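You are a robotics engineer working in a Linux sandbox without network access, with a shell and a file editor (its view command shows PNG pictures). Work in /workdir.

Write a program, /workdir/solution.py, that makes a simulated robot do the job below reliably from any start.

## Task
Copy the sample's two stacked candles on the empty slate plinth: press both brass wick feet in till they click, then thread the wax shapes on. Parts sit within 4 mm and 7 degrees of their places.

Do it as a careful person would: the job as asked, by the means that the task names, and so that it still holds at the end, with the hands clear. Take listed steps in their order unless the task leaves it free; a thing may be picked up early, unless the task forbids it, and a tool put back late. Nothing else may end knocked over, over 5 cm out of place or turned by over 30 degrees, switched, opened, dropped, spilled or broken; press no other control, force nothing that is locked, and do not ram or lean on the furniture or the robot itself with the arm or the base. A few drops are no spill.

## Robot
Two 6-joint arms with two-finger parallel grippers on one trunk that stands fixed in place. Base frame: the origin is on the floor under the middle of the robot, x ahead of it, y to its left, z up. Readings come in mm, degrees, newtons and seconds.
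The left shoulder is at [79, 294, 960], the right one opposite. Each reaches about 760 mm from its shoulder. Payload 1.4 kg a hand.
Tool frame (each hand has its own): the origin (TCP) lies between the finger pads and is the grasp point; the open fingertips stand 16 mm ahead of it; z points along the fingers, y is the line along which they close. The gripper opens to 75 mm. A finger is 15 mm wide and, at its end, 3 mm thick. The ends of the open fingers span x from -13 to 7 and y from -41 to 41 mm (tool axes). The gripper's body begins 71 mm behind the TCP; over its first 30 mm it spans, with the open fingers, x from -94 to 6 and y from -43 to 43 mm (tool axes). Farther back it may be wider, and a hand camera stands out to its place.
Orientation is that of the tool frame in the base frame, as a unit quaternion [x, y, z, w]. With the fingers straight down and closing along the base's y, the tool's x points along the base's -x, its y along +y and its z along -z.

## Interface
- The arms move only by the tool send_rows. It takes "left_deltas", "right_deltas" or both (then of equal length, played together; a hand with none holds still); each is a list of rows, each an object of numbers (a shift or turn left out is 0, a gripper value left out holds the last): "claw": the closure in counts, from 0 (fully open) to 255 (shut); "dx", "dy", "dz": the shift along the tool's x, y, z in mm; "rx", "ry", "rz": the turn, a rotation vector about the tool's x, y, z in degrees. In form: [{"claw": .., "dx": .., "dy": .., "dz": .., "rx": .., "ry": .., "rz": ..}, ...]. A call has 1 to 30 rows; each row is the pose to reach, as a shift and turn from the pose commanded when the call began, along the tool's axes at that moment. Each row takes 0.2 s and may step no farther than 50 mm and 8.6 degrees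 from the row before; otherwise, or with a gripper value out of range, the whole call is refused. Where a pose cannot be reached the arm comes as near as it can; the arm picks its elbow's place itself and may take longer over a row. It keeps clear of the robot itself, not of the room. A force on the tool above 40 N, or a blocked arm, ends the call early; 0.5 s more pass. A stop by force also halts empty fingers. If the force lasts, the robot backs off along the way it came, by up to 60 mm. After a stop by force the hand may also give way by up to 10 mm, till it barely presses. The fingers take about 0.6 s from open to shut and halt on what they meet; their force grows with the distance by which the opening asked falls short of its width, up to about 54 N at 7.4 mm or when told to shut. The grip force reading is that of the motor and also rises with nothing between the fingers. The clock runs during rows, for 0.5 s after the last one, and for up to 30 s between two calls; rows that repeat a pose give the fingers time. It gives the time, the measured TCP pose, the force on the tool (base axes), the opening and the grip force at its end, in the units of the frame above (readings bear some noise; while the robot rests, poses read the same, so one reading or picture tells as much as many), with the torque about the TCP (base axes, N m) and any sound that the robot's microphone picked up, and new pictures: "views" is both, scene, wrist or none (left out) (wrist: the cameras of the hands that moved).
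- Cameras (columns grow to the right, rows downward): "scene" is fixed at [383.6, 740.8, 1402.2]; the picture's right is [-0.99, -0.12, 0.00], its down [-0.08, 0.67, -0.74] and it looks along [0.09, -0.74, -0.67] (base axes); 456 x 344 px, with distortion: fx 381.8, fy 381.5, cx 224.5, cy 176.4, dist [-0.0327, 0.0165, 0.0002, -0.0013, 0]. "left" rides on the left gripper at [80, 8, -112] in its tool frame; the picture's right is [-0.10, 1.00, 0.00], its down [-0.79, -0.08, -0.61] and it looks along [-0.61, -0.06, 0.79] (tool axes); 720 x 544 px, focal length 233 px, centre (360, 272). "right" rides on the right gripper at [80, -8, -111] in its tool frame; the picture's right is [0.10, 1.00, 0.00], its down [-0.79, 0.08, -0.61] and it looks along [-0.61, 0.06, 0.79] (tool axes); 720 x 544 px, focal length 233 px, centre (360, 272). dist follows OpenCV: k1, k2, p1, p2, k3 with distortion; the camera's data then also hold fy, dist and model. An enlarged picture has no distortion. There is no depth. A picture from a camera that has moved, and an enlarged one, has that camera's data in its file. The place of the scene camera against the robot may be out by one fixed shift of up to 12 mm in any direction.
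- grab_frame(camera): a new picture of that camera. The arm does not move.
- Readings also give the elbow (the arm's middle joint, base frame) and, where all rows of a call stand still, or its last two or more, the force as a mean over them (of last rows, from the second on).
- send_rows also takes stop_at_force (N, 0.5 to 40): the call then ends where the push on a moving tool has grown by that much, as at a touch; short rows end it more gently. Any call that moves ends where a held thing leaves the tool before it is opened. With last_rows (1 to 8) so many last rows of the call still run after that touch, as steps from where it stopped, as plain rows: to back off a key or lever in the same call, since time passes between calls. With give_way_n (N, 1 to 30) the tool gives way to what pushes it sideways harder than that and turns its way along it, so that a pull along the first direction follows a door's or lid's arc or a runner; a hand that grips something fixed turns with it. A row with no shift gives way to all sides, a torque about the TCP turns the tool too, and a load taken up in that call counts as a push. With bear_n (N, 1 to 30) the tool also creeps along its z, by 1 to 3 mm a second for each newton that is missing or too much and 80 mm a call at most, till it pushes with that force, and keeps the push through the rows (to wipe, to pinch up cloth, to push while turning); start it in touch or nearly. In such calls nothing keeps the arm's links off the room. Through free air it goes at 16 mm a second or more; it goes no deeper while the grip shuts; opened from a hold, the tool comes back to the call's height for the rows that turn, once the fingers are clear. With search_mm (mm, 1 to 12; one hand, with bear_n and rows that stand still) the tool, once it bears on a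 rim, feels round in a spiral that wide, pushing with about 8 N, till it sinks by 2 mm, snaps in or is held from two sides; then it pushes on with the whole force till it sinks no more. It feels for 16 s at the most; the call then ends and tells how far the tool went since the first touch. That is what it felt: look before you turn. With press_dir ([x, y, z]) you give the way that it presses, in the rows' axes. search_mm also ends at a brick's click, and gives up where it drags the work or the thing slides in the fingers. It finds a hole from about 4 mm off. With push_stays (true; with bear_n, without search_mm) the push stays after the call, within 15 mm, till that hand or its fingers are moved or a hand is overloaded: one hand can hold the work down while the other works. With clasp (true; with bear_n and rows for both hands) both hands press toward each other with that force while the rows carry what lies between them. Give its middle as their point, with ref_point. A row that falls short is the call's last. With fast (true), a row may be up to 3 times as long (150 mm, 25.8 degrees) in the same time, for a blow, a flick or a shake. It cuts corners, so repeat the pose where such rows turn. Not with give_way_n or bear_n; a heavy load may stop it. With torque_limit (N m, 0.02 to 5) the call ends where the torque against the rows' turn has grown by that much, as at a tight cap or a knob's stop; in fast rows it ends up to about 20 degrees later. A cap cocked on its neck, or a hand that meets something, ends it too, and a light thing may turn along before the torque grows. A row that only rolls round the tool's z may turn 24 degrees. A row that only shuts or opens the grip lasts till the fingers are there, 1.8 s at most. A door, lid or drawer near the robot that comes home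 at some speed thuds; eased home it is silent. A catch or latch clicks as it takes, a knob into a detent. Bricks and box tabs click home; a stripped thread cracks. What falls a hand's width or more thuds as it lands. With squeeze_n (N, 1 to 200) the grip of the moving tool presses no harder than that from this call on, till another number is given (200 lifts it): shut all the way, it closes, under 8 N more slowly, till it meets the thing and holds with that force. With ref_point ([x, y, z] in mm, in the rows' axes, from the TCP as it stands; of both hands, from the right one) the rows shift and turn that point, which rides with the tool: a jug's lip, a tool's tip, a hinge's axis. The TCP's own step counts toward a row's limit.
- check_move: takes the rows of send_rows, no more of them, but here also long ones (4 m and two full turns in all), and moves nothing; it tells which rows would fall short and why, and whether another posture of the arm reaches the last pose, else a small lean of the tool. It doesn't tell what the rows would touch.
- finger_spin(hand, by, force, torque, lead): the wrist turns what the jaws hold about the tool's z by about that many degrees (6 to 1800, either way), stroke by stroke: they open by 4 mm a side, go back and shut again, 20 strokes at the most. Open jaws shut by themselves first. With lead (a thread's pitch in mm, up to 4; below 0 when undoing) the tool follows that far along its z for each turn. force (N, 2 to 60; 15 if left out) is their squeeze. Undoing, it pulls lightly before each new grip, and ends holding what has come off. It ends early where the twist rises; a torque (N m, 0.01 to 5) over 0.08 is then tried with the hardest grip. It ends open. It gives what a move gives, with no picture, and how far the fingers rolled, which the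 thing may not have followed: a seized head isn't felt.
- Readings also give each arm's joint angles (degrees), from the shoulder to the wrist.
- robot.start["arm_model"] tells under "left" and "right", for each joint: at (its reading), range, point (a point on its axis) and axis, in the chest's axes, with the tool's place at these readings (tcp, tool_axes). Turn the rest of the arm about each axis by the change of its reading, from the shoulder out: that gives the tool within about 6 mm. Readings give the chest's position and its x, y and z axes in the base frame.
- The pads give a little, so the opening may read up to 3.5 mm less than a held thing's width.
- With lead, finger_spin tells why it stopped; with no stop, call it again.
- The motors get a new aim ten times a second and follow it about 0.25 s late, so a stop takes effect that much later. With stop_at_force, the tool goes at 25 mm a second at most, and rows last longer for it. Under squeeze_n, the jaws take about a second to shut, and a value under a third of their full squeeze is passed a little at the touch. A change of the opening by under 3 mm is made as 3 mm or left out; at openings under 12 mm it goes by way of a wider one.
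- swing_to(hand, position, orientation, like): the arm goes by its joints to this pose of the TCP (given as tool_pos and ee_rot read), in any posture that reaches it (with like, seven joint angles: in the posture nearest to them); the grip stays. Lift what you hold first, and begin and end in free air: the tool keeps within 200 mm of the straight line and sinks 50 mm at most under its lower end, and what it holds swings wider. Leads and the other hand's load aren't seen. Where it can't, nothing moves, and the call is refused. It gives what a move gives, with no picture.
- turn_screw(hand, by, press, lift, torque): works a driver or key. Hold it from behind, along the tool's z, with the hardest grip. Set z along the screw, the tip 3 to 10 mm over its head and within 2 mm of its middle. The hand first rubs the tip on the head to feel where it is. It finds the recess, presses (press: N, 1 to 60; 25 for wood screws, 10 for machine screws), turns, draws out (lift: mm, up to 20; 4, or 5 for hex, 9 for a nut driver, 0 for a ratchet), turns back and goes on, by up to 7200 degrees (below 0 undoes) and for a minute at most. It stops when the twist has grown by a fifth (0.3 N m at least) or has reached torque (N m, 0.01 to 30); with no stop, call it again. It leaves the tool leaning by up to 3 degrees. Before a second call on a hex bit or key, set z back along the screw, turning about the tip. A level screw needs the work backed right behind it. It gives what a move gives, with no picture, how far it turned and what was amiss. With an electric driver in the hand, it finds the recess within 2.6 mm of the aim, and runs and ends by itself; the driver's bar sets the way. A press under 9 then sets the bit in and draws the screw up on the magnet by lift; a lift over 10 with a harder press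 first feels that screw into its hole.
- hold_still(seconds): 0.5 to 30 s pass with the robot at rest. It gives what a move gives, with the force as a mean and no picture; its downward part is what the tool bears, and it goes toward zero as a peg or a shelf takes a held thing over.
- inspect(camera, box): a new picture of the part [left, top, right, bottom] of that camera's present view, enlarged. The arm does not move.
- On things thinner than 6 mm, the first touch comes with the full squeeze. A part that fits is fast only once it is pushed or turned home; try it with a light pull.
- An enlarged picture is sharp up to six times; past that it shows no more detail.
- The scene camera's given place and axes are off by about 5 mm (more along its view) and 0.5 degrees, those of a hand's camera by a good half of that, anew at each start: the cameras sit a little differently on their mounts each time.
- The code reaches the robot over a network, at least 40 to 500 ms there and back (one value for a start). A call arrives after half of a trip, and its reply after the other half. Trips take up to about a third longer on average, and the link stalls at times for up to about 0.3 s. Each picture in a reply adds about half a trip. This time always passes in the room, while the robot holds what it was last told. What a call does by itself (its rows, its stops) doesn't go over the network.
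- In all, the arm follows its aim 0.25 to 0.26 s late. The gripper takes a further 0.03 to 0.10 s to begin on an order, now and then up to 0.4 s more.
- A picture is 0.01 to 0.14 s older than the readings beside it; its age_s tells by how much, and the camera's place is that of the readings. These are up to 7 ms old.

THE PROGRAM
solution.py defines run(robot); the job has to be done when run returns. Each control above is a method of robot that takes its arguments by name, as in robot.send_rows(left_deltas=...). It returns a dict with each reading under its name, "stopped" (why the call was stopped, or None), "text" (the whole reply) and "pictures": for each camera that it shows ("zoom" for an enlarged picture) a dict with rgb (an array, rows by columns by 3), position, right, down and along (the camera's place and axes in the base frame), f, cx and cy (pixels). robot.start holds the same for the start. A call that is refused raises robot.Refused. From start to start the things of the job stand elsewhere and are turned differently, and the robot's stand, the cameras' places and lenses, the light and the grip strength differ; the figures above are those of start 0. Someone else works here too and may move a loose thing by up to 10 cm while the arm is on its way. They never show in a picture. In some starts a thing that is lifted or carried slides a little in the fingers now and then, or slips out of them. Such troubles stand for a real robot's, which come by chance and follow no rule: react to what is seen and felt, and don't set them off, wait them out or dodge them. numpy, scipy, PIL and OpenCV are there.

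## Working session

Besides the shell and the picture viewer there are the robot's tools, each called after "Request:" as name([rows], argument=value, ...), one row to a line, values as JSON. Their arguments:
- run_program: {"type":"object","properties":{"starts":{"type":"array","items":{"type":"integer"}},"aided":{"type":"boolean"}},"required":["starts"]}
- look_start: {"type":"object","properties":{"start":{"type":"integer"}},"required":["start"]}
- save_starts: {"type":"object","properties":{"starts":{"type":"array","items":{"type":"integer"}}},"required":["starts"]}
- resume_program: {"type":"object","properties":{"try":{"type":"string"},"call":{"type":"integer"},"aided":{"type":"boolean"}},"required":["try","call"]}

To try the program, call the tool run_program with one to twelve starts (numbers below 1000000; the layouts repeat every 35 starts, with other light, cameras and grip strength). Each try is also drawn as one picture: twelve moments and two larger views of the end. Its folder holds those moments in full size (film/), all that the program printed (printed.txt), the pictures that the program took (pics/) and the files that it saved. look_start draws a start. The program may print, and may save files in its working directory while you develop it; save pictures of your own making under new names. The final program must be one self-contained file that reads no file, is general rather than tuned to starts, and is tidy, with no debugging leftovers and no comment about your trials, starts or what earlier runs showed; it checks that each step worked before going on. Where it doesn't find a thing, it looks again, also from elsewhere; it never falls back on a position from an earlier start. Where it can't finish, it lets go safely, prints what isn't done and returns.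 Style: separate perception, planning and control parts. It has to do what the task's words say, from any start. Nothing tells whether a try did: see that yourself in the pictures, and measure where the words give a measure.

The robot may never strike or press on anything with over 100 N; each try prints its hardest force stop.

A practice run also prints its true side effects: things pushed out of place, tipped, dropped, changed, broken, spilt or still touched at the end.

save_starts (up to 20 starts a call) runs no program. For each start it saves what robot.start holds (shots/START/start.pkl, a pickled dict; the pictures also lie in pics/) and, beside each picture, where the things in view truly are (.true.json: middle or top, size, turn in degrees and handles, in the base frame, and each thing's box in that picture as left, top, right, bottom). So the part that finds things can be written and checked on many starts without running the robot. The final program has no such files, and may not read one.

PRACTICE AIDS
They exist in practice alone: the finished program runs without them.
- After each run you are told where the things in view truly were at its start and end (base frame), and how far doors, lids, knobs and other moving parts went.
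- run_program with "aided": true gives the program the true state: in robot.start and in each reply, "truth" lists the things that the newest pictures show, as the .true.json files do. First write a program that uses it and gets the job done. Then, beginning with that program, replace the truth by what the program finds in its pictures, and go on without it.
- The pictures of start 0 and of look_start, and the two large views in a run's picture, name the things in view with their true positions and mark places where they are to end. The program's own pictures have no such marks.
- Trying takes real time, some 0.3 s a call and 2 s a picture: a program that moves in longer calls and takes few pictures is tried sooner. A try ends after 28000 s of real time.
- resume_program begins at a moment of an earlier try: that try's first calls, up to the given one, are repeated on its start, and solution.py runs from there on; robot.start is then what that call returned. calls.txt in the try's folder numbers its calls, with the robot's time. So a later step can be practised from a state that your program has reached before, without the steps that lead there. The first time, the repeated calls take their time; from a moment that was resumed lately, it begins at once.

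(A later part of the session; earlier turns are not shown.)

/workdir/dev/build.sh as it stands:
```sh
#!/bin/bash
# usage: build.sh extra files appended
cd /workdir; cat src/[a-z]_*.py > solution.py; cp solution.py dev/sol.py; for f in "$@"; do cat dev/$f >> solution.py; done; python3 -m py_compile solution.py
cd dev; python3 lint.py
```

Request:
run_program(starts=[115,116,117,118,119,120,121,122,123,125,126,127], aided=true)

```text
start 115: the program ran to its end; ended at 828 s after 453 calls; force stops 0; side effects: none; picture: runs/040_start115/film.png
truly, at the start (base frame, mm): empty slate plinth middle [430.0, 70.0, 750.0], turned -90.0 degrees; red wax disc middle [591.0, -308.0, 748.0], turned -122.0 degrees; cream wax rosette middle [360.0, 308.0, 749.0], turned -56.0 degrees; green wax saucer middle [329.0, -224.0, 751.0], turned -65.0 degrees; yellow wax disc middle [385.0, 393.0, 748.0], turned 170.0 degrees; pink wax rosette middle [302.0, -62.0, 749.0], turned -65.0 degrees; blue wax cone middle [651.0, 27.0, 753.0], turned 128.0 degrees; teal wax disc middle [461.0, 327.0, 748.0], turned 4.0 degrees; orange wax ball middle [535.0, 107.0, 755.0], turned 176.0 degrees; purple wax rosette middle [494.0, -112.0, 749.0], turned -86.0 degrees; cream wax saucer middle [449.0, 236.0, 751.0], turned 125.0 degrees; red wax ball middle [299.0, -339.0, 755.0], turned -131.0 degrees; footed wick middle [570.0, 177.0, 811.0], turned -90.0 degrees; footed wick middle [311.0, 109.0, 811.0], turned -75.0 degrees; sample sign middle [628.0, -139.0, 766.0], turned -85.0 degrees; finished sample middle [687.0, 202.0, 818.0], turned -86.0 degrees
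truly, at the end (base frame, mm): empty slate plinth middle [430.0, 70.0, 750.0], turned -90.0 degrees; red wax disc middle [430.0, 122.0, 777.0], turned 155.0 degrees; cream wax rosette middle [429.0, 122.0, 794.0], turned 48.0 degrees; green wax saucer middle [429.0, 123.0, 814.0], turned -35.0 degrees; yellow wax disc middle [429.0, 122.0, 833.0], turned 140.0 degrees; pink wax rosette middle [429.0, 123.0, 850.0], turned -45.0 degrees; blue wax cone middle [429.0, 123.0, 872.0], turned 62.0 degrees; teal wax disc middle [429.0, 18.0, 777.0], turned 140.0 degrees; orange wax ball middle [429.0, 18.0, 800.0], turned -54.0 degrees; purple wax rosette middle [430.0, 18.0, 824.0], turned -67.0 degrees; cream wax saucer middle [430.0, 19.0, 844.0], turned 47.0 degrees; red wax ball middle [430.0, 18.0, 870.0], turned 163.0 degrees; footed wick middle [430.0, 122.0, 826.0], turned -154.0 degrees; footed wick middle [430.0, 18.0, 826.0], turned -115.0 degrees
Trying again: the teal disc is not where it was.
RESULT OK [3, 0, 0] calls 453 t 828.2 cpu 30

start 116: the program ran to its end; ended at 926 s after 473 calls; force stops 0; side effects: none; picture: runs/040_start116/film.png
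truly, at the start (base frame, mm): empty slate plinth middle [504.0, 84.0, 750.0], turned -92.0 degrees; red wax disc middle [614.0, 102.0, 748.0], turned 68.0 degrees; cream wax rosette middle [414.0, 252.0, 749.0], turned -104.0 degrees; green wax saucer middle [345.0, -349.0, 751.0], turned -45.0 degrees; yellow wax disc middle [492.0, 265.0, 748.0], turned -10.0 degrees; pink wax rosette middle [386.0, -6.0, 749.0], turned -94.0 degrees; blue wax cone middle [699.0, 373.0, 753.0], turned 136.0 degrees; teal wax disc middle [368.0, 466.0, 748.0], turned -95.0 degrees; orange wax ball middle [418.0, -284.0, 755.0], turned 9.0 degrees; purple wax rosette middle [475.0, -80.0, 749.0], turned -88.0 degrees; cream wax saucer middle [349.0, 161.0, 751.0], turned 148.0 degrees; red wax ball middle [614.0, -222.0, 755.0], turned 135.0 degrees; footed wick middle [368.0, 332.0, 811.0], turned -172.0 degrees; footed wick middle [555.0, -139.0, 811.0], turned 63.0 degrees
truly, at the end (base frame, mm): empty slate plinth middle [503.0, 84.0, 750.0], turned -92.0 degrees; red wax disc middle [505.0, 136.0, 777.0], turned 129.0 degrees; cream wax rosette middle [506.0, 137.0, 794.0], turned -25.0 degrees; green wax saucer middle [505.0, 136.0, 814.0], turned 65.0 degrees; yellow wax disc middle [505.0, 137.0, 833.0], turned -21.0 degrees; pink wax rosette middle [505.0, 136.0, 850.0], turned -48.0 degrees; blue wax cone middle [505.0, 137.0, 872.0], turned 68.0 degrees; teal wax disc middle [501.0, 32.0, 777.0], turned 65.0 degrees; orange wax ball middle [500.0, 32.0, 800.0], turned 98.0 degrees; purple wax rosette middle [502.0, 32.0, 824.0], turned -92.0 degrees; cream wax saucer middle [501.0, 32.0, 844.0], turned 78.0 degrees; red wax ball middle [501.0, 32.0, 870.0],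 turned 165.0 degrees; footed wick middle [506.0, 136.0, 826.0], turned 80.0 degrees; footed wick middle [501.0, 32.0, 826.0], turned 82.0 degrees
RESULT OK [0, -1, 0] calls 473 t 925.0 cpu 25

start 117: the program ran to its end; ended at 937 s after 470 calls; force stops 0; side effects: none; picture: runs/040_start117/film.png
truly, at the start (base frame, mm): empty slate plinth middle [581.0, -136.0, 750.0], turned -57.0 degrees; red wax disc middle [409.0, -614.0, 748.0], turned 2.0 degrees; cream wax rosette middle [345.0, 47.0, 749.0], turned -109.0 degrees; green wax saucer middle [368.0, -54.0, 751.0], turned 102.0 degrees; yellow wax disc middle [590.0, 255.0, 748.0], turned 92.0 degrees; pink wax rosette middle [395.0, -226.0, 749.0], turned -124.0 degrees; blue wax cone middle [336.0, 249.0, 753.0], turned -39.0 degrees; teal wax disc middle [428.0, 206.0, 748.0], turned 173.0 degrees; orange wax ball middle [672.0, -415.0, 755.0], turned -52.0 degrees; purple wax rosette middle [483.0, -342.0, 749.0], turned -87.0 degrees; cream wax saucer middle [621.0, 26.0, 751.0], turned -123.0 degrees; red wax ball middle [370.0, -337.0, 755.0], turned -155.0 degrees; footed wick middle [315.0, -211.0, 811.0], turned -79.0 degrees; footed wick middle [390.0, -491.0, 811.0], turned -39.0 degrees
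truly, at the end (base frame, mm): empty slate plinth middle [581.0, -136.0, 750.0], turned -57.0 degrees; red wax disc middle [553.0, -91.0, 777.0], turned 102.0 degrees; cream wax rosette middle [552.0, -92.0, 794.0], turned -35.0 degrees; green wax saucer middle [552.0, -92.0, 814.0], turned 154.0 degrees; yellow wax disc middle [552.0, -91.0, 833.0], turned 51.0 degrees; pink wax rosette middle [552.0, -91.0, 850.0], turned -102.0 degrees; blue wax cone middle [552.0, -92.0, 872.0], turned -129.0 degrees; teal wax disc middle [608.0, -179.0, 777.0], turned 123.0 degrees; orange wax ball middle [608.0, -179.0, 800.0], turned -29.0 degrees; purple wax rosette middle [609.0, -179.0, 824.0], turned -57.0 degrees; cream wax saucer middle [609.0, -179.0, 844.0], turned -104.0 degrees; red wax ball middle [608.0, -180.0, 870.0], turned 144.0 degrees; footed wick middle [553.0, -92.0, 826.0], turned 87.0 degrees; footed wick middle [609.0, -179.0, 826.0], turned 73.0 degrees
Trying again: the orange ball is not where it was.
RESULT OK [0, 0, 0] calls 470 t 936.7 cpu 22

start 118: the program ran to its end; ended at 898 s after 475 calls; force stops 0; side effects: none; picture: runs/040_start118/film.png
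truly, at the start (base frame, mm): empty slate plinth middle [486.0, 78.0, 750.0], turned 101.0 degrees; red wax disc middle [490.0, -278.0, 748.0], turned 149.0 degrees; cream wax rosette middle [380.0, 244.0, 749.0], turned -62.0 degrees; green wax saucer middle [351.0, -28.0, 751.0], turned 52.0 degrees; yellow wax disc middle [296.0, 146.0, 748.0], turned -26.0 degrees; pink wax rosette middle [437.0, -179.0, 749.0], turned -82.0 degrees; blue wax cone middle [424.0, 489.0, 753.0], turned -28.0 degrees; teal wax disc middle [569.0, 371.0, 748.0], turned -23.0 degrees; orange wax ball middle [409.0, -251.0, 755.0], turned 55.0 degrees; purple wax rosette middle [458.0, -86.0, 749.0], turned -94.0 degrees; cream wax saucer middle [585.0, -111.0, 751.0], turned -3.0 degrees; red wax ball middle [438.0, -366.0, 755.0], turned 109.0 degrees; footed wick middle [685.0, 54.0, 811.0], turned -113.0 degrees; footed wick middle [630.0, 138.0, 811.0], turned 3.0 degrees
truly, at the end (base frame, mm): empty slate plinth middle [486.0, 78.0, 750.0], turned 101.0 degrees; red wax disc middle [496.0, 26.0, 777.0], turned -151.0 degrees; cream wax rosette middle [496.0, 27.0, 794.0], turned -101.0 degrees; green wax saucer middle [495.0, 27.0, 814.0], turned 113.0 degrees; yellow wax disc middle [496.0, 26.0, 833.0], turned -157.0 degrees; pink wax rosette middle [496.0, 27.0, 850.0], turned -101.0 degrees; blue wax cone middle [496.0, 27.0, 872.0], turned -88.0 degrees; teal wax disc middle [475.0, 129.0, 777.0], turned 147.0 degrees; orange wax ball middle [476.0, 128.0, 800.0], turned 24.0 degrees; purple wax rosette middle [476.0, 128.0, 824.0], turned -124.0 degrees; cream wax saucer middle [476.0, 128.0, 844.0], turned 13.0 degrees; red wax ball middle [476.0, 128.0, 870.0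], turned 176.0 degrees; footed wick middle [496.0, 27.0, 826.0], turned -104.0 degrees; footed wick middle [476.0, 129.0, 826.0], turned 3.0 degrees
Trying again: stopped in row 12 (right hand): the held thing left the tool; the commanded pose is now the measured one.
RESULT OK [0, 0, 0] calls 475 t 897.3 cpu 28

start 119: the program ran to its end; ended at 1025 s after 462 calls; force stops 0; side effects: none; picture: runs/040_start119/film.png
truly, at the start (base frame, mm): empty slate plinth middle [495.0, -118.0, 750.0], turned -92.0 degrees; red wax disc middle [268.0, -331.0, 748.0], turned 177.0 degrees; cream wax rosette middle [350.0, 215.0, 749.0], turned -59.0 degrees; green wax saucer middle [324.0, 108.0, 751.0], turned 1.0 degrees; yellow wax disc middle [417.0, 378.0, 748.0], turned 61.0 degrees; pink wax rosette middle [251.0, -115.0, 749.0], turned -128.0 degrees; blue wax cone middle [502.0, 34.0, 753.0], turned -133.0 degrees; teal wax disc middle [437.0, 193.0, 748.0], turned 103.0 degrees; orange wax ball middle [258.0, -254.0, 755.0], turned 56.0 degrees; purple wax rosette middle [360.0, -179.0, 749.0], turned -55.0 degrees; cream wax saucer middle [337.0, -14.0, 751.0], turned 45.0 degrees; red wax ball middle [439.0, -290.0, 755.0], turned 56.0 degrees; footed wick middle [545.0, 170.0, 811.0], turned 149.0 degrees; footed wick middle [352.0, -440.0, 811.0], turned 86.0 degrees; sample sign middle [612.0, -135.0, 766.0], turned -116.0 degrees; finished sample middle [701.0, 92.0, 818.0], turned -65.0 degrees
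truly, at the end (base frame, mm): empty slate plinth middle [494.0, -118.0, 750.0], turned -92.0 degrees; red wax disc middle [496.0, -65.0, 777.0], turned -13.0 degrees; cream wax rosette middle [496.0, -65.0, 794.0], turned -115.0 degrees; green wax saucer middle [496.0, -66.0, 814.0], turned -59.0 degrees; yellow wax disc middle [497.0, -65.0, 833.0], turned -10.0 degrees; pink wax rosette middle [496.0, -66.0, 850.0], turned -48.0 degrees; blue wax cone middle [497.0, -65.0, 872.0], turned -123.0 degrees; teal wax disc middle [492.0, -170.0, 777.0], turned 43.0 degrees; orange wax ball middle [493.0, -169.0, 800.0], turned -34.0 degrees; purple wax rosette middle [493.0, -170.0, 824.0], turned 20.0 degrees; cream wax saucer middle [492.0, -170.0, 844.0], turned 15.0 degrees; red wax ball middle [492.0, -169.0, 870.0], turned 76.0 degrees; footed wick middle [496.0, -66.0, 826.0], turned 123.0 degrees; footed wick middle [492.0, -170.0, 826.0], turned 38.0 degrees
RESULT OK [0, -1, 0] calls 462 t 1024.4 cpu 24

start 120: the program ran to its end; ended at 825 s after 432 calls; force stops 0; side effects: none; picture: runs/040_start120/film.png
truly, at the start (base frame, mm): empty slate plinth middle [296.0, -20.0, 750.0], turned -161.0 degrees; red wax disc middle [325.0, -295.0, 748.0], turned 10.0 degrees; cream wax rosette middle [200.0, 189.0, 749.0], turned -81.0 degrees; green wax saucer middle [422.0, -186.0, 751.0], turned -66.0 degrees; yellow wax disc middle [349.0, 204.0, 748.0], turned -151.0 degrees; pink wax rosette middle [241.0, -172.0, 749.0], turned -98.0 degrees; blue wax cone middle [436.0, 222.0, 753.0], turned -36.0 degrees; teal wax disc middle [523.0, 251.0, 748.0], turned -145.0 degrees; orange wax ball middle [494.0, -92.0, 755.0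], turned 99.0 degrees; purple wax rosette middle [309.0, -150.0, 749.0], turned -82.0 degrees; cream wax saucer middle [450.0, 347.0, 751.0], turned -110.0 degrees; red wax ball middle [406.0, -338.0, 755.0], turned 165.0 degrees; footed wick middle [414.0, 122.0, 811.0], turned -92.0 degrees; footed wick middle [464.0, 12.0, 811.0], turned -2.0 degrees; sample sign middle [584.0, -224.0, 766.0], turned -95.0 degrees; finished sample middle [633.0, 74.0, 818.0], turned -92.0 degrees
truly, at the end (base frame, mm): empty slate plinth middle [296.0, -20.0, 750.0], turned -161.0 degrees; red wax disc middle [346.0, -4.0, 777.0], turned -90.0 degrees; cream wax rosette middle [346.0, -3.0, 794.0], turned -26.0 degrees; green wax saucer middle [346.0, -4.0, 814.0], turned 15.0 degrees; yellow wax disc middle [345.0, -3.0, 833.0], turned 136.0 degrees; pink wax rosette middle [345.0, -3.0, 850.0], turned -161.0 degrees; blue wax cone middle [345.0, -3.0, 872.0], turned -76.0 degrees; teal wax disc middle [247.0, -36.0, 777.0], turned 85.0 degrees; orange wax ball middle [248.0, -37.0, 800.0], turned 149.0 degrees; purple wax rosette middle [246.0, -36.0, 824.0], turned -4.0 degrees; cream wax saucer middle [246.0, -36.0, 844.0], turned 180.0 degrees; red wax ball middle [248.0, -36.0, 870.0], turned -115.0 degrees; footed wick middle [346.0, -3.0, 826.0], turned -112.0 degrees; footed wick middle [247.0, -36.0, 826.0], turned -2.0 degrees
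RESULT OK [0, 0, 0] calls 432 t 824.5 cpu 27

start 121: the program ran to its end; ended at 861 s after 450 calls; force stops 0; side effects: none; picture: runs/040_start121/film.png
truly, at the start (base frame, mm): empty slate plinth middle [444.0, 81.0, 750.0], turned 16.0 degrees; red wax disc middle [631.0, -66.0, 748.0], turned -152.0 degrees; cream wax rosette middle [335.0, 336.0, 749.0], turned -97.0 degrees; green wax saucer middle [312.0, -172.0, 751.0], turned -35.0 degrees; yellow wax disc middle [371.0, 442.0, 748.0], turned 156.0 degrees; pink wax rosette middle [310.0, -57.0, 749.0], turned -103.0 degrees; blue wax cone middle [596.0, 189.0, 753.0], turned -140.0 degrees; teal wax disc middle [553.0, 410.0, 748.0], turned 16.0 degrees; orange wax ball middle [596.0, 72.0, 755.0], turned -72.0 degrees; purple wax rosette middle [409.0, -77.0, 749.0], turned -93.0 degrees; cream wax saucer middle [526.0, 514.0, 751.0], turned 134.0 degrees; red wax ball middle [407.0, -256.0, 755.0], turned 161.0 degrees; footed wick middle [276.0, 216.0, 811.0], turned -169.0 degrees; footed wick middle [355.0, 205.0, 811.0], turned -164.0 degrees
truly, at the end (base frame, mm): empty slate plinth middle [444.0, 81.0, 750.0], turned 16.0 degrees; red wax disc middle [393.0, 66.0, 777.0], turned -119.0 degrees; cream wax rosette middle [393.0, 66.0, 794.0], turned 129.0 degrees; green wax saucer middle [393.0, 67.0, 814.0], turned 95.0 degrees; yellow wax disc middle [393.0, 67.0, 833.0], turned 115.0 degrees; pink wax rosette middle [393.0, 67.0, 850.0], turned -74.0 degrees; blue wax cone middle [393.0, 67.0, 872.0], turned -107.0 degrees; teal wax disc middle [494.0, 95.0, 777.0], turned 180.0 degrees; orange wax ball middle [493.0, 96.0, 800.0], turned -76.0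 degrees; purple wax rosette middle [494.0, 96.0, 824.0], turned -119.0 degrees; cream wax saucer middle [494.0, 94.0, 844.0], turned 84.0 degrees; red wax ball middle [494.0, 95.0, 870.0], turned 160.0 degrees; footed wick middle [494.0, 95.0, 826.0], turned 170.0 degrees; footed wick middle [394.0, 67.0, 826.0], turned -173.0 degrees
Trying again: the orange ball is not where it was.
RESULT OK [0, 0, 0] calls 450 t 860.9 cpu 26

start 122: the program ran to its end; ended at 972 s after 502 calls; force stops 0; side effects: none; picture: runs/040_start122/film.png
truly, at the start (base frame, mm): empty slate plinth middle [564.0, 56.0, 750.0], turned 92.0 degrees; red wax disc middle [321.0, 71.0, 748.0], turned 134.0 degrees; cream wax rosette middle [324.0, 299.0, 749.0], turned -84.0 degrees; green wax saucer middle [298.0, -287.0, 751.0], turned 163.0 degrees; yellow wax disc middle [406.0, 482.0, 748.0], turned -49.0 degrees; pink wax rosette middle [301.0, -62.0, 749.0], turned -116.0 degrees; blue wax cone middle [296.0, 165.0, 753.0], turned 170.0 degrees; teal wax disc middle [503.0, 335.0, 748.0], turned -114.0 degrees; orange wax ball middle [234.0, 24.0, 755.0], turned 95.0 degrees; purple wax rosette middle [418.0, -62.0, 749.0], turned -116.0 degrees; cream wax saucer middle [406.0, 336.0, 751.0], turned 85.0 degrees; red wax ball middle [423.0, -186.0, 755.0], turned 77.0 degrees; footed wick middle [533.0, 243.0, 811.0], turned -151.0 degrees; footed wick middle [393.0, 227.0, 811.0], turned -32.0 degrees; sample sign middle [642.0, -126.0, 766.0], turned -95.0 degrees
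truly, at the end (base frame, mm): empty slate plinth middle [564.0, 56.0, 750.0], turned 92.0 degrees; red wax disc middle [565.0, 4.0, 777.0], turned 152.0 degrees; cream wax rosette middle [565.0, 3.0, 794.0], turned -110.0 degrees; green wax saucer middle [565.0, 4.0, 814.0], turned -127.0 degrees; yellow wax disc middle [565.0, 4.0, 833.0], turned -76.0 degrees; pink wax rosette middle [565.0, 4.0, 850.0], turned -65.0 degrees; blue wax cone middle [565.0, 3.0, 872.0], turned 131.0 degrees; teal wax disc middle [561.0, 108.0, 777.0], turned -114.0 degrees; orange wax ball middle [561.0, 107.0, 800.0], turned -35.0 degrees; purple wax rosette middle [561.0, 108.0, 824.0], turned -88.0 degrees; cream wax saucer middle [561.0, 108.0, 844.0], turned 95.0 degrees; red wax ball middle [561.0, 108.0, 870.0], turned 110.0 degrees; footed wick middle [562.0, 108.0, 826.0], turned -150.0 degrees; footed wick middle [565.0, 4.0, 826.0], turned -61.0 degrees
Trying again: stopped in row 5 (right hand): the held thing left the tool; the commanded pose is now the measured one.
RESULT OK [0, 0, 0] calls 502 t 971.6 cpu 23

start 123: the program ran to its end; ended at 974 s after 444 calls; force stops 0; side effects: none; picture: runs/040_start123/film.png
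truly, at the start (base frame, mm): empty slate plinth middle [384.0, 44.0, 750.0], turned 68.0 degrees; red wax disc middle [241.0, -51.0, 748.0], turned -65.0 degrees; cream wax rosette middle [247.0, 219.0, 749.0], turned -107.0 degrees; green wax saucer middle [563.0, -147.0, 751.0], turned 168.0 degrees; yellow wax disc middle [555.0, 139.0, 748.0], turned -155.0 degrees; pink wax rosette middle [237.0, -140.0, 749.0], turned -88.0 degrees; blue wax cone middle [330.0, 248.0, 753.0], turned -9.0 degrees; teal wax disc middle [399.0, 325.0, 748.0], turned 76.0 degrees; orange wax ball middle [523.0, -48.0, 755.0], turned -24.0 degrees; purple wax rosette middle [403.0, -123.0, 749.0], turned -83.0 degrees; cream wax saucer middle [492.0, 277.0, 751.0], turned -104.0 degrees; red wax ball middle [418.0, -389.0, 755.0], turned 70.0 degrees; footed wick middle [234.0, 131.0, 811.0], turned 171.0 degrees; footed wick middle [319.0, -381.0, 811.0], turned 61.0 degrees
truly, at the end (base frame, mm): empty slate plinth middle [384.0, 44.0, 750.0], turned 68.0 degrees; red wax disc middle [364.0, -4.0, 777.0], turned -145.0 degrees; cream wax rosette middle [363.0, -4.0, 794.0], turned 91.0 degrees; green wax saucer middle [363.0, -4.0, 814.0], turned 150.0 degrees; yellow wax disc middle [363.0, -4.0, 833.0], turned 165.0 degrees; pink wax rosette middle [364.0, -3.0, 850.0], turned 113.0 degrees; blue wax cone middle [364.0, -4.0, 872.0], turned -118.0 degrees; teal wax disc middle [403.0, 93.0, 777.0], turned 155.0 degrees; orange wax ball middle [403.0, 92.0, 800.0], turned -84.0 degrees; purple wax rosette middle [403.0, 93.0, 824.0], turned -45.0 degrees; cream wax saucer middle [402.0, 92.0, 844.0], turned -134.0 degrees; red wax ball middle [403.0, 92.0, 870.0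], turned 130.0 degrees; footed wick middle [403.0, 92.0, 826.0], turned 110.0 degrees; footed wick middle [364.0, -4.0, 826.0], turned 141.0 degrees
RESULT OK [0, 0, 0] calls 444 t 973.3 cpu 26

start 125: the program ran to its end; ended at 809 s after 438 calls; force stops 0; side effects: none; picture: runs/040_start125/film.png
truly, at the start (base frame, mm): empty slate plinth middle [311.0, 95.0, 750.0], turned 85.0 degrees; red wax disc middle [438.0, -200.0, 748.0], turned 161.0 degrees; cream wax rosette middle [346.0, 242.0, 749.0], turned -91.0 degrees; green wax saucer middle [238.0, -183.0, 751.0], turned 103.0 degrees; yellow wax disc middle [254.0, 484.0, 748.0], turned 71.0 degrees; pink wax rosette middle [271.0, -56.0, 749.0], turned -77.0 degrees; blue wax cone middle [545.0, 175.0, 753.0], turned -149.0 degrees; teal wax disc middle [501.0, 448.0, 748.0], turned -91.0 degrees; orange wax ball middle [556.0, -12.0, 755.0], turned -105.0 degrees; purple wax rosette middle [425.0, -12.0, 749.0], turned -76.0 degrees; cream wax saucer middle [454.0, 181.0, 751.0], turned -112.0 degrees; red wax ball middle [492.0, -102.0, 755.0], turned -96.0 degrees; footed wick middle [297.0, 348.0, 811.0], turned 51.0 degrees; footed wick middle [476.0, 69.0, 811.0], turned -128.0 degrees; finished sample middle [680.0, 108.0, 818.0], turned -93.0 degrees
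truly, at the end (base frame, mm): empty slate plinth middle [311.0, 95.0, 750.0], turned 85.0 degrees; red wax disc middle [308.0, 43.0, 777.0], turned 140.0 degrees; cream wax rosette middle [306.0, 43.0, 794.0], turned 86.0 degrees; yellow wax disc middle [307.0, 43.0, 833.0], turned -39.0 degrees; pink wax rosette middle [307.0, 44.0, 850.0], turned -71.0 degrees; blue wax cone middle [307.0, 43.0, 872.0], turned -119.0 degrees; teal wax disc middle [316.0, 147.0, 777.0], turned -21.0 degrees; orange wax ball middle [315.0, 146.0, 800.0], turned -75.0 degrees; purple wax rosette middle [316.0, 146.0, 824.0], turned -5.0 degrees; cream wax saucer middle [316.0, 146.0, 844.0], turned -42.0 degrees; red wax ball middle [315.0, 146.0, 870.0], turned -66.0 degrees; footed wick middle [316.0, 147.0, 826.0], turned 28.0 degrees; footed wick middle [307.0, 43.0, 826.0], turned -73.0 degrees
RESULT OK [1, 2, 0] calls 438 t 808.5 cpu 26

start 126: the program ran to its end; ended at 738 s after 436 calls; force stops 0; side effects: none; picture: runs/040_start126/film.png
truly, at the start (base frame, mm): empty slate plinth middle [492.0, 39.0, 750.0], turned -108.0 degrees; red wax disc middle [572.0, -120.0, 748.0], turned -12.0 degrees; cream wax rosette middle [387.0, 265.0, 749.0], turned -66.0 degrees; green wax saucer middle [379.0, -316.0, 751.0], turned -28.0 degrees; yellow wax disc middle [285.0, 437.0, 748.0], turned -160.0 degrees; pink wax rosette middle [286.0, -76.0, 749.0], turned -96.0 degrees; blue wax cone middle [466.0, 380.0, 753.0], turned -33.0 degrees; teal wax disc middle [312.0, 23.0, 748.0], turned -64.0 degrees; orange wax ball middle [586.0, -208.0, 755.0], turned -114.0 degrees; purple wax rosette middle [411.0, -144.0, 749.0], turned -96.0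 degrees; cream wax saucer middle [561.0, 294.0, 751.0], turned 91.0 degrees; red wax ball middle [284.0, -356.0, 755.0], turned -21.0 degrees; footed wick middle [293.0, 161.0, 811.0], turned 100.0 degrees; footed wick middle [249.0, -182.0, 811.0], turned 138.0 degrees; finished sample middle [688.0, 146.0, 818.0], turned -104.0 degrees
truly, at the end (base frame, mm): empty slate plinth middle [491.0, 39.0, 750.0], turned -108.0 degrees; red wax disc middle [508.0, 88.0, 777.0], turned -112.0 degrees; cream wax rosette middle [508.0, 89.0, 794.0], turned 49.0 degrees; green wax saucer middle [506.0, 89.0, 814.0], turned 32.0 degrees; yellow wax disc middle [507.0, 89.0, 833.0], turned -140.0 degrees; pink wax rosette middle [508.0, 89.0, 850.0], turned -61.0 degrees; blue wax cone middle [507.0, 88.0, 872.0], turned -73.0 degrees; teal wax disc middle [475.0, -11.0, 777.0], turned 116.0 degrees; orange wax ball middle [476.0, -9.0, 800.0], turned -94.0 degrees; purple wax rosette middle [475.0, -10.0, 824.0], turned -86.0 degrees; cream wax saucer middle [475.0, -9.0, 844.0], turned 62.0 degrees; red wax ball middle [476.0, -10.0, 870.0], turned -81.0 degrees; footed wick middle [507.0, 89.0, 826.0], turned 39.0 degrees; footed wick middle [475.0, -10.0, 826.0], turned 176.0 degrees
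RESULT OK [0, 2, 0] calls 436 t 737.5 cpu 22

start 127: the program ran to its end; ended at 787 s after 429 calls; force stops 0; side effects: none; picture: runs/040_start127/film.png
truly, at the start (base frame, mm): empty slate plinth middle [500.0, 189.0, 750.0], turned -94.0 degrees; red wax disc middle [623.0, 28.0, 748.0], turned 57.0 degrees; cream wax rosette middle [395.0, 347.0, 749.0], turned -65.0 degrees; green wax saucer middle [448.0, -157.0, 751.0], turned 160.0 degrees; yellow wax disc middle [363.0, 178.0, 748.0], turned -147.0 degrees; pink wax rosette middle [349.0, -76.0, 749.0], turned -58.0 degrees; blue wax cone middle [699.0, 283.0, 753.0], turned 92.0 degrees; teal wax disc middle [566.0, 422.0, 748.0], turned -161.0 degrees; orange wax ball middle [438.0, 13.0, 755.0], turned 29.0 degrees; purple wax rosette middle [510.0, 8.0, 749.0], turned -91.0 degrees; cream wax saucer middle [365.0, 510.0, 751.0], turned 24.0 degrees; red wax ball middle [523.0, -80.0, 755.0], turned 56.0 degrees; footed wick middle [648.0, 369.0, 811.0], turned -44.0 degrees; footed wick middle [453.0, -357.0, 811.0], turned 49.0 degrees
truly, at the end (base frame, mm): empty slate plinth middle [499.0, 189.0, 750.0], turned -94.0 degrees; red wax disc middle [502.0, 240.0, 777.0], turned 127.0 degrees; cream wax rosette middle [502.0, 241.0, 794.0], turned 19.0 degrees; green wax saucer middle [502.0, 241.0, 814.0], turned -139.0 degrees; yellow wax disc middle [503.0, 241.0, 833.0], turned -137.0 degrees; pink wax rosette middle [503.0, 241.0, 850.0], turned -26.0 degrees; blue wax cone middle [502.0, 241.0, 872.0], turned 51.0 degrees; teal wax disc middle [496.0, 137.0, 777.0], turned -31.0 degrees; orange wax ball middle [496.0, 138.0, 800.0], turned 49.0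 degrees; purple wax rosette middle [496.0, 138.0, 824.0], turned -72.0 degrees; cream wax saucer middle [496.0, 137.0, 844.0], turned -25.0 degrees; red wax ball middle [495.0, 137.0, 870.0], turned 76.0 degrees; footed wick middle [503.0, 241.0, 826.0], turned -65.0 degrees; footed wick middle [496.0, 137.0, 826.0], turned 69.0 degrees
RESULT OK [0, 0, 0] calls 429 t 786.9 cpu 23
```

```bash
cd /workdir && dev/build.sh && wc -l solution.py && awk 'length>100' solution.py | wc -l; cat dev/lint.py | head -30; grep -n -i -E "truth|trial|debug|pickle|[^._a-z]open\(|imwrite|todo|start [0-9]|earlier run|sleep" solution.py; grep -n "print(" solution.py; grep -n "#" solution.py | grep -v "# ====" | cut -c1-150 | sed 's/.*# /# /' | tr '\n' ';' | cut -c1-4000; echo; tail -14 solution.py; cp -r src src_041; cp solution.py solution_041.py; md5sum solution.py
```

```text
2289 solution.py
0
import dis,builtins,types,sol,re
src=open('/workdir/dev/sol.py').read()
def walk(c):
    yield c
    for k in c.co_consts:
        if isinstance(k,types.CodeType): yield from walk(k)
for c in walk(compile(src,'s','exec')):
    for i in dis.get_instructions(c):
        if i.opname=='LOAD_GLOBAL' and not hasattr(sol,i.argval) and not hasattr(builtins,i.argval): print('UNDEFINED',i.argval,'in',c.co_name)
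for n in set(re.findall(r'def (\w+)',src))|{n for n in vars(sol) if not n.startswith('__')}:
    if len(re.findall(r'\b'+n+r'\b',src))<2 and n!='run' and not n.startswith('__'): print('unused',n)
for pre,cls in (('planner',sol.Planner),('scene',sol.Scene),('arm',sol.Arm),('estimate',sol.Estimate),('view',sol.View)):
    for n in set(re.findall(r'\b'+pre+r'\.(\w+)',src)):
        if not hasattr(cls,n) and n not in cls.__init__.__code__.co_names and n not in('opening','reading'): print('ATTR?',pre,n)
for i,l in enumerate(src.split('\n')):
    if len(l)>100: print('long',i+1,len(l))
1836:    def open(self, opening):
2247:                print(f"Trying again: {setback}.")
2259:        print(f"The {part.name} may not be turned as in the sample.")
2287:        print(f"Not done, as {reason}. Not in place: {', '.join(left)}.")
# Geometry: poses are 4 x 4 matrices;# The robot;# N, lumped at each link's end;# per N m;# where a held part's axis crosses the pads;# the gripper's body lies behind this z and this x;# the robot's own, under its shoulders;# Straight edges of a fingertip in tool axes, y counted from its pad.;# The parts;# along the plinth, whose name plate faces its -y;# round a rosette;# (radius, height) from the bottom up;# Hue, saturation and value ranges in a picture balanced so that the table top is WOOD.;# a plinth has none;# None until it is found;# or "standing" (on the table), "fallen", "held", "mounted";# where on the plinth it belongs;# how a rosette's flutes are turned there;# Perception: measuring in one picture;# the pixels that the camera's own hand covers;# on the outline, in the thing's own frame;# the edges found for them;# the share of the outline that is in view;# the share of that which lies on an edge;# how far the edges lie from the outline, in pixels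;# Perception: the arms' errors and the places of things, estimated together;# An arm's errors: joint zeros, joint sag per N m, its stand, its camera's mount, and a;# slack that changes from pose to pose. Each row gives the usual values, then their spread.;# the hand's travel over which its slack is forgotten;# Light and blur bias a whole outline alike: by a shift, a swell and a stretch.;# Perception: the scene;# how a standing part may differ from a guess;# votes for the side that a name plate is on;# of a thing that someone else shifts;# as bare table or a known thing;# Planning;# above everything on the table;# the greatest lean at which the wrist presses well;# how far a shape may slide down its wick;# how far from the table's edge a part is best lifted high;# how easy a stance is with so much room round the hand;# Joint angles of the left arm; the right arm mirrors them.;# the wick then passes by the camera;# how far a wick stands up from there;# the ways in which the part's frame may lie there;# how hard the part has to be pressed down there;# the TCP's pose in the part's frame;# of the fingers, before and after they hold the part;# how far above the site the part is when the hand can go no lower;# the same, when the hand is clear of the site;# up to 1, with room to spare in the joints and round the hand;# the parts and the stances chosen for them so far;# keeps the aim as the elbow bends;# Control;# backlash of the first joint, to either side;# the pose last commanded, as the robot reads poses;# what the joints' aims need on top, against friction and load;# to correct more would be to press on something;# The job;# how far a level hand gets ahead as it starts to bear on something;# N; a straight push keeps a shape from jamming on its wick;# the part in the hand, and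 the TCP's pose in its frame;# Moving and looking;# Handling a part;

            with suppress(Setback, Unfinished):
                self.recover()
                return self.park()


def run(robot):
    job = Job(robot)
    try:
        job.work()
    except (Setback, Unfinished) as reason:
        left = [part.name for part in job.scene.wicks + job.scene.wax if part.state != "mounted"]
        print(f"Not done, as {reason}. Not in place: {', '.join(left)}.")
    finally:
        job.withdraw()
99ec4b5d347c0e0849226b913a3900f4  solution.py
```

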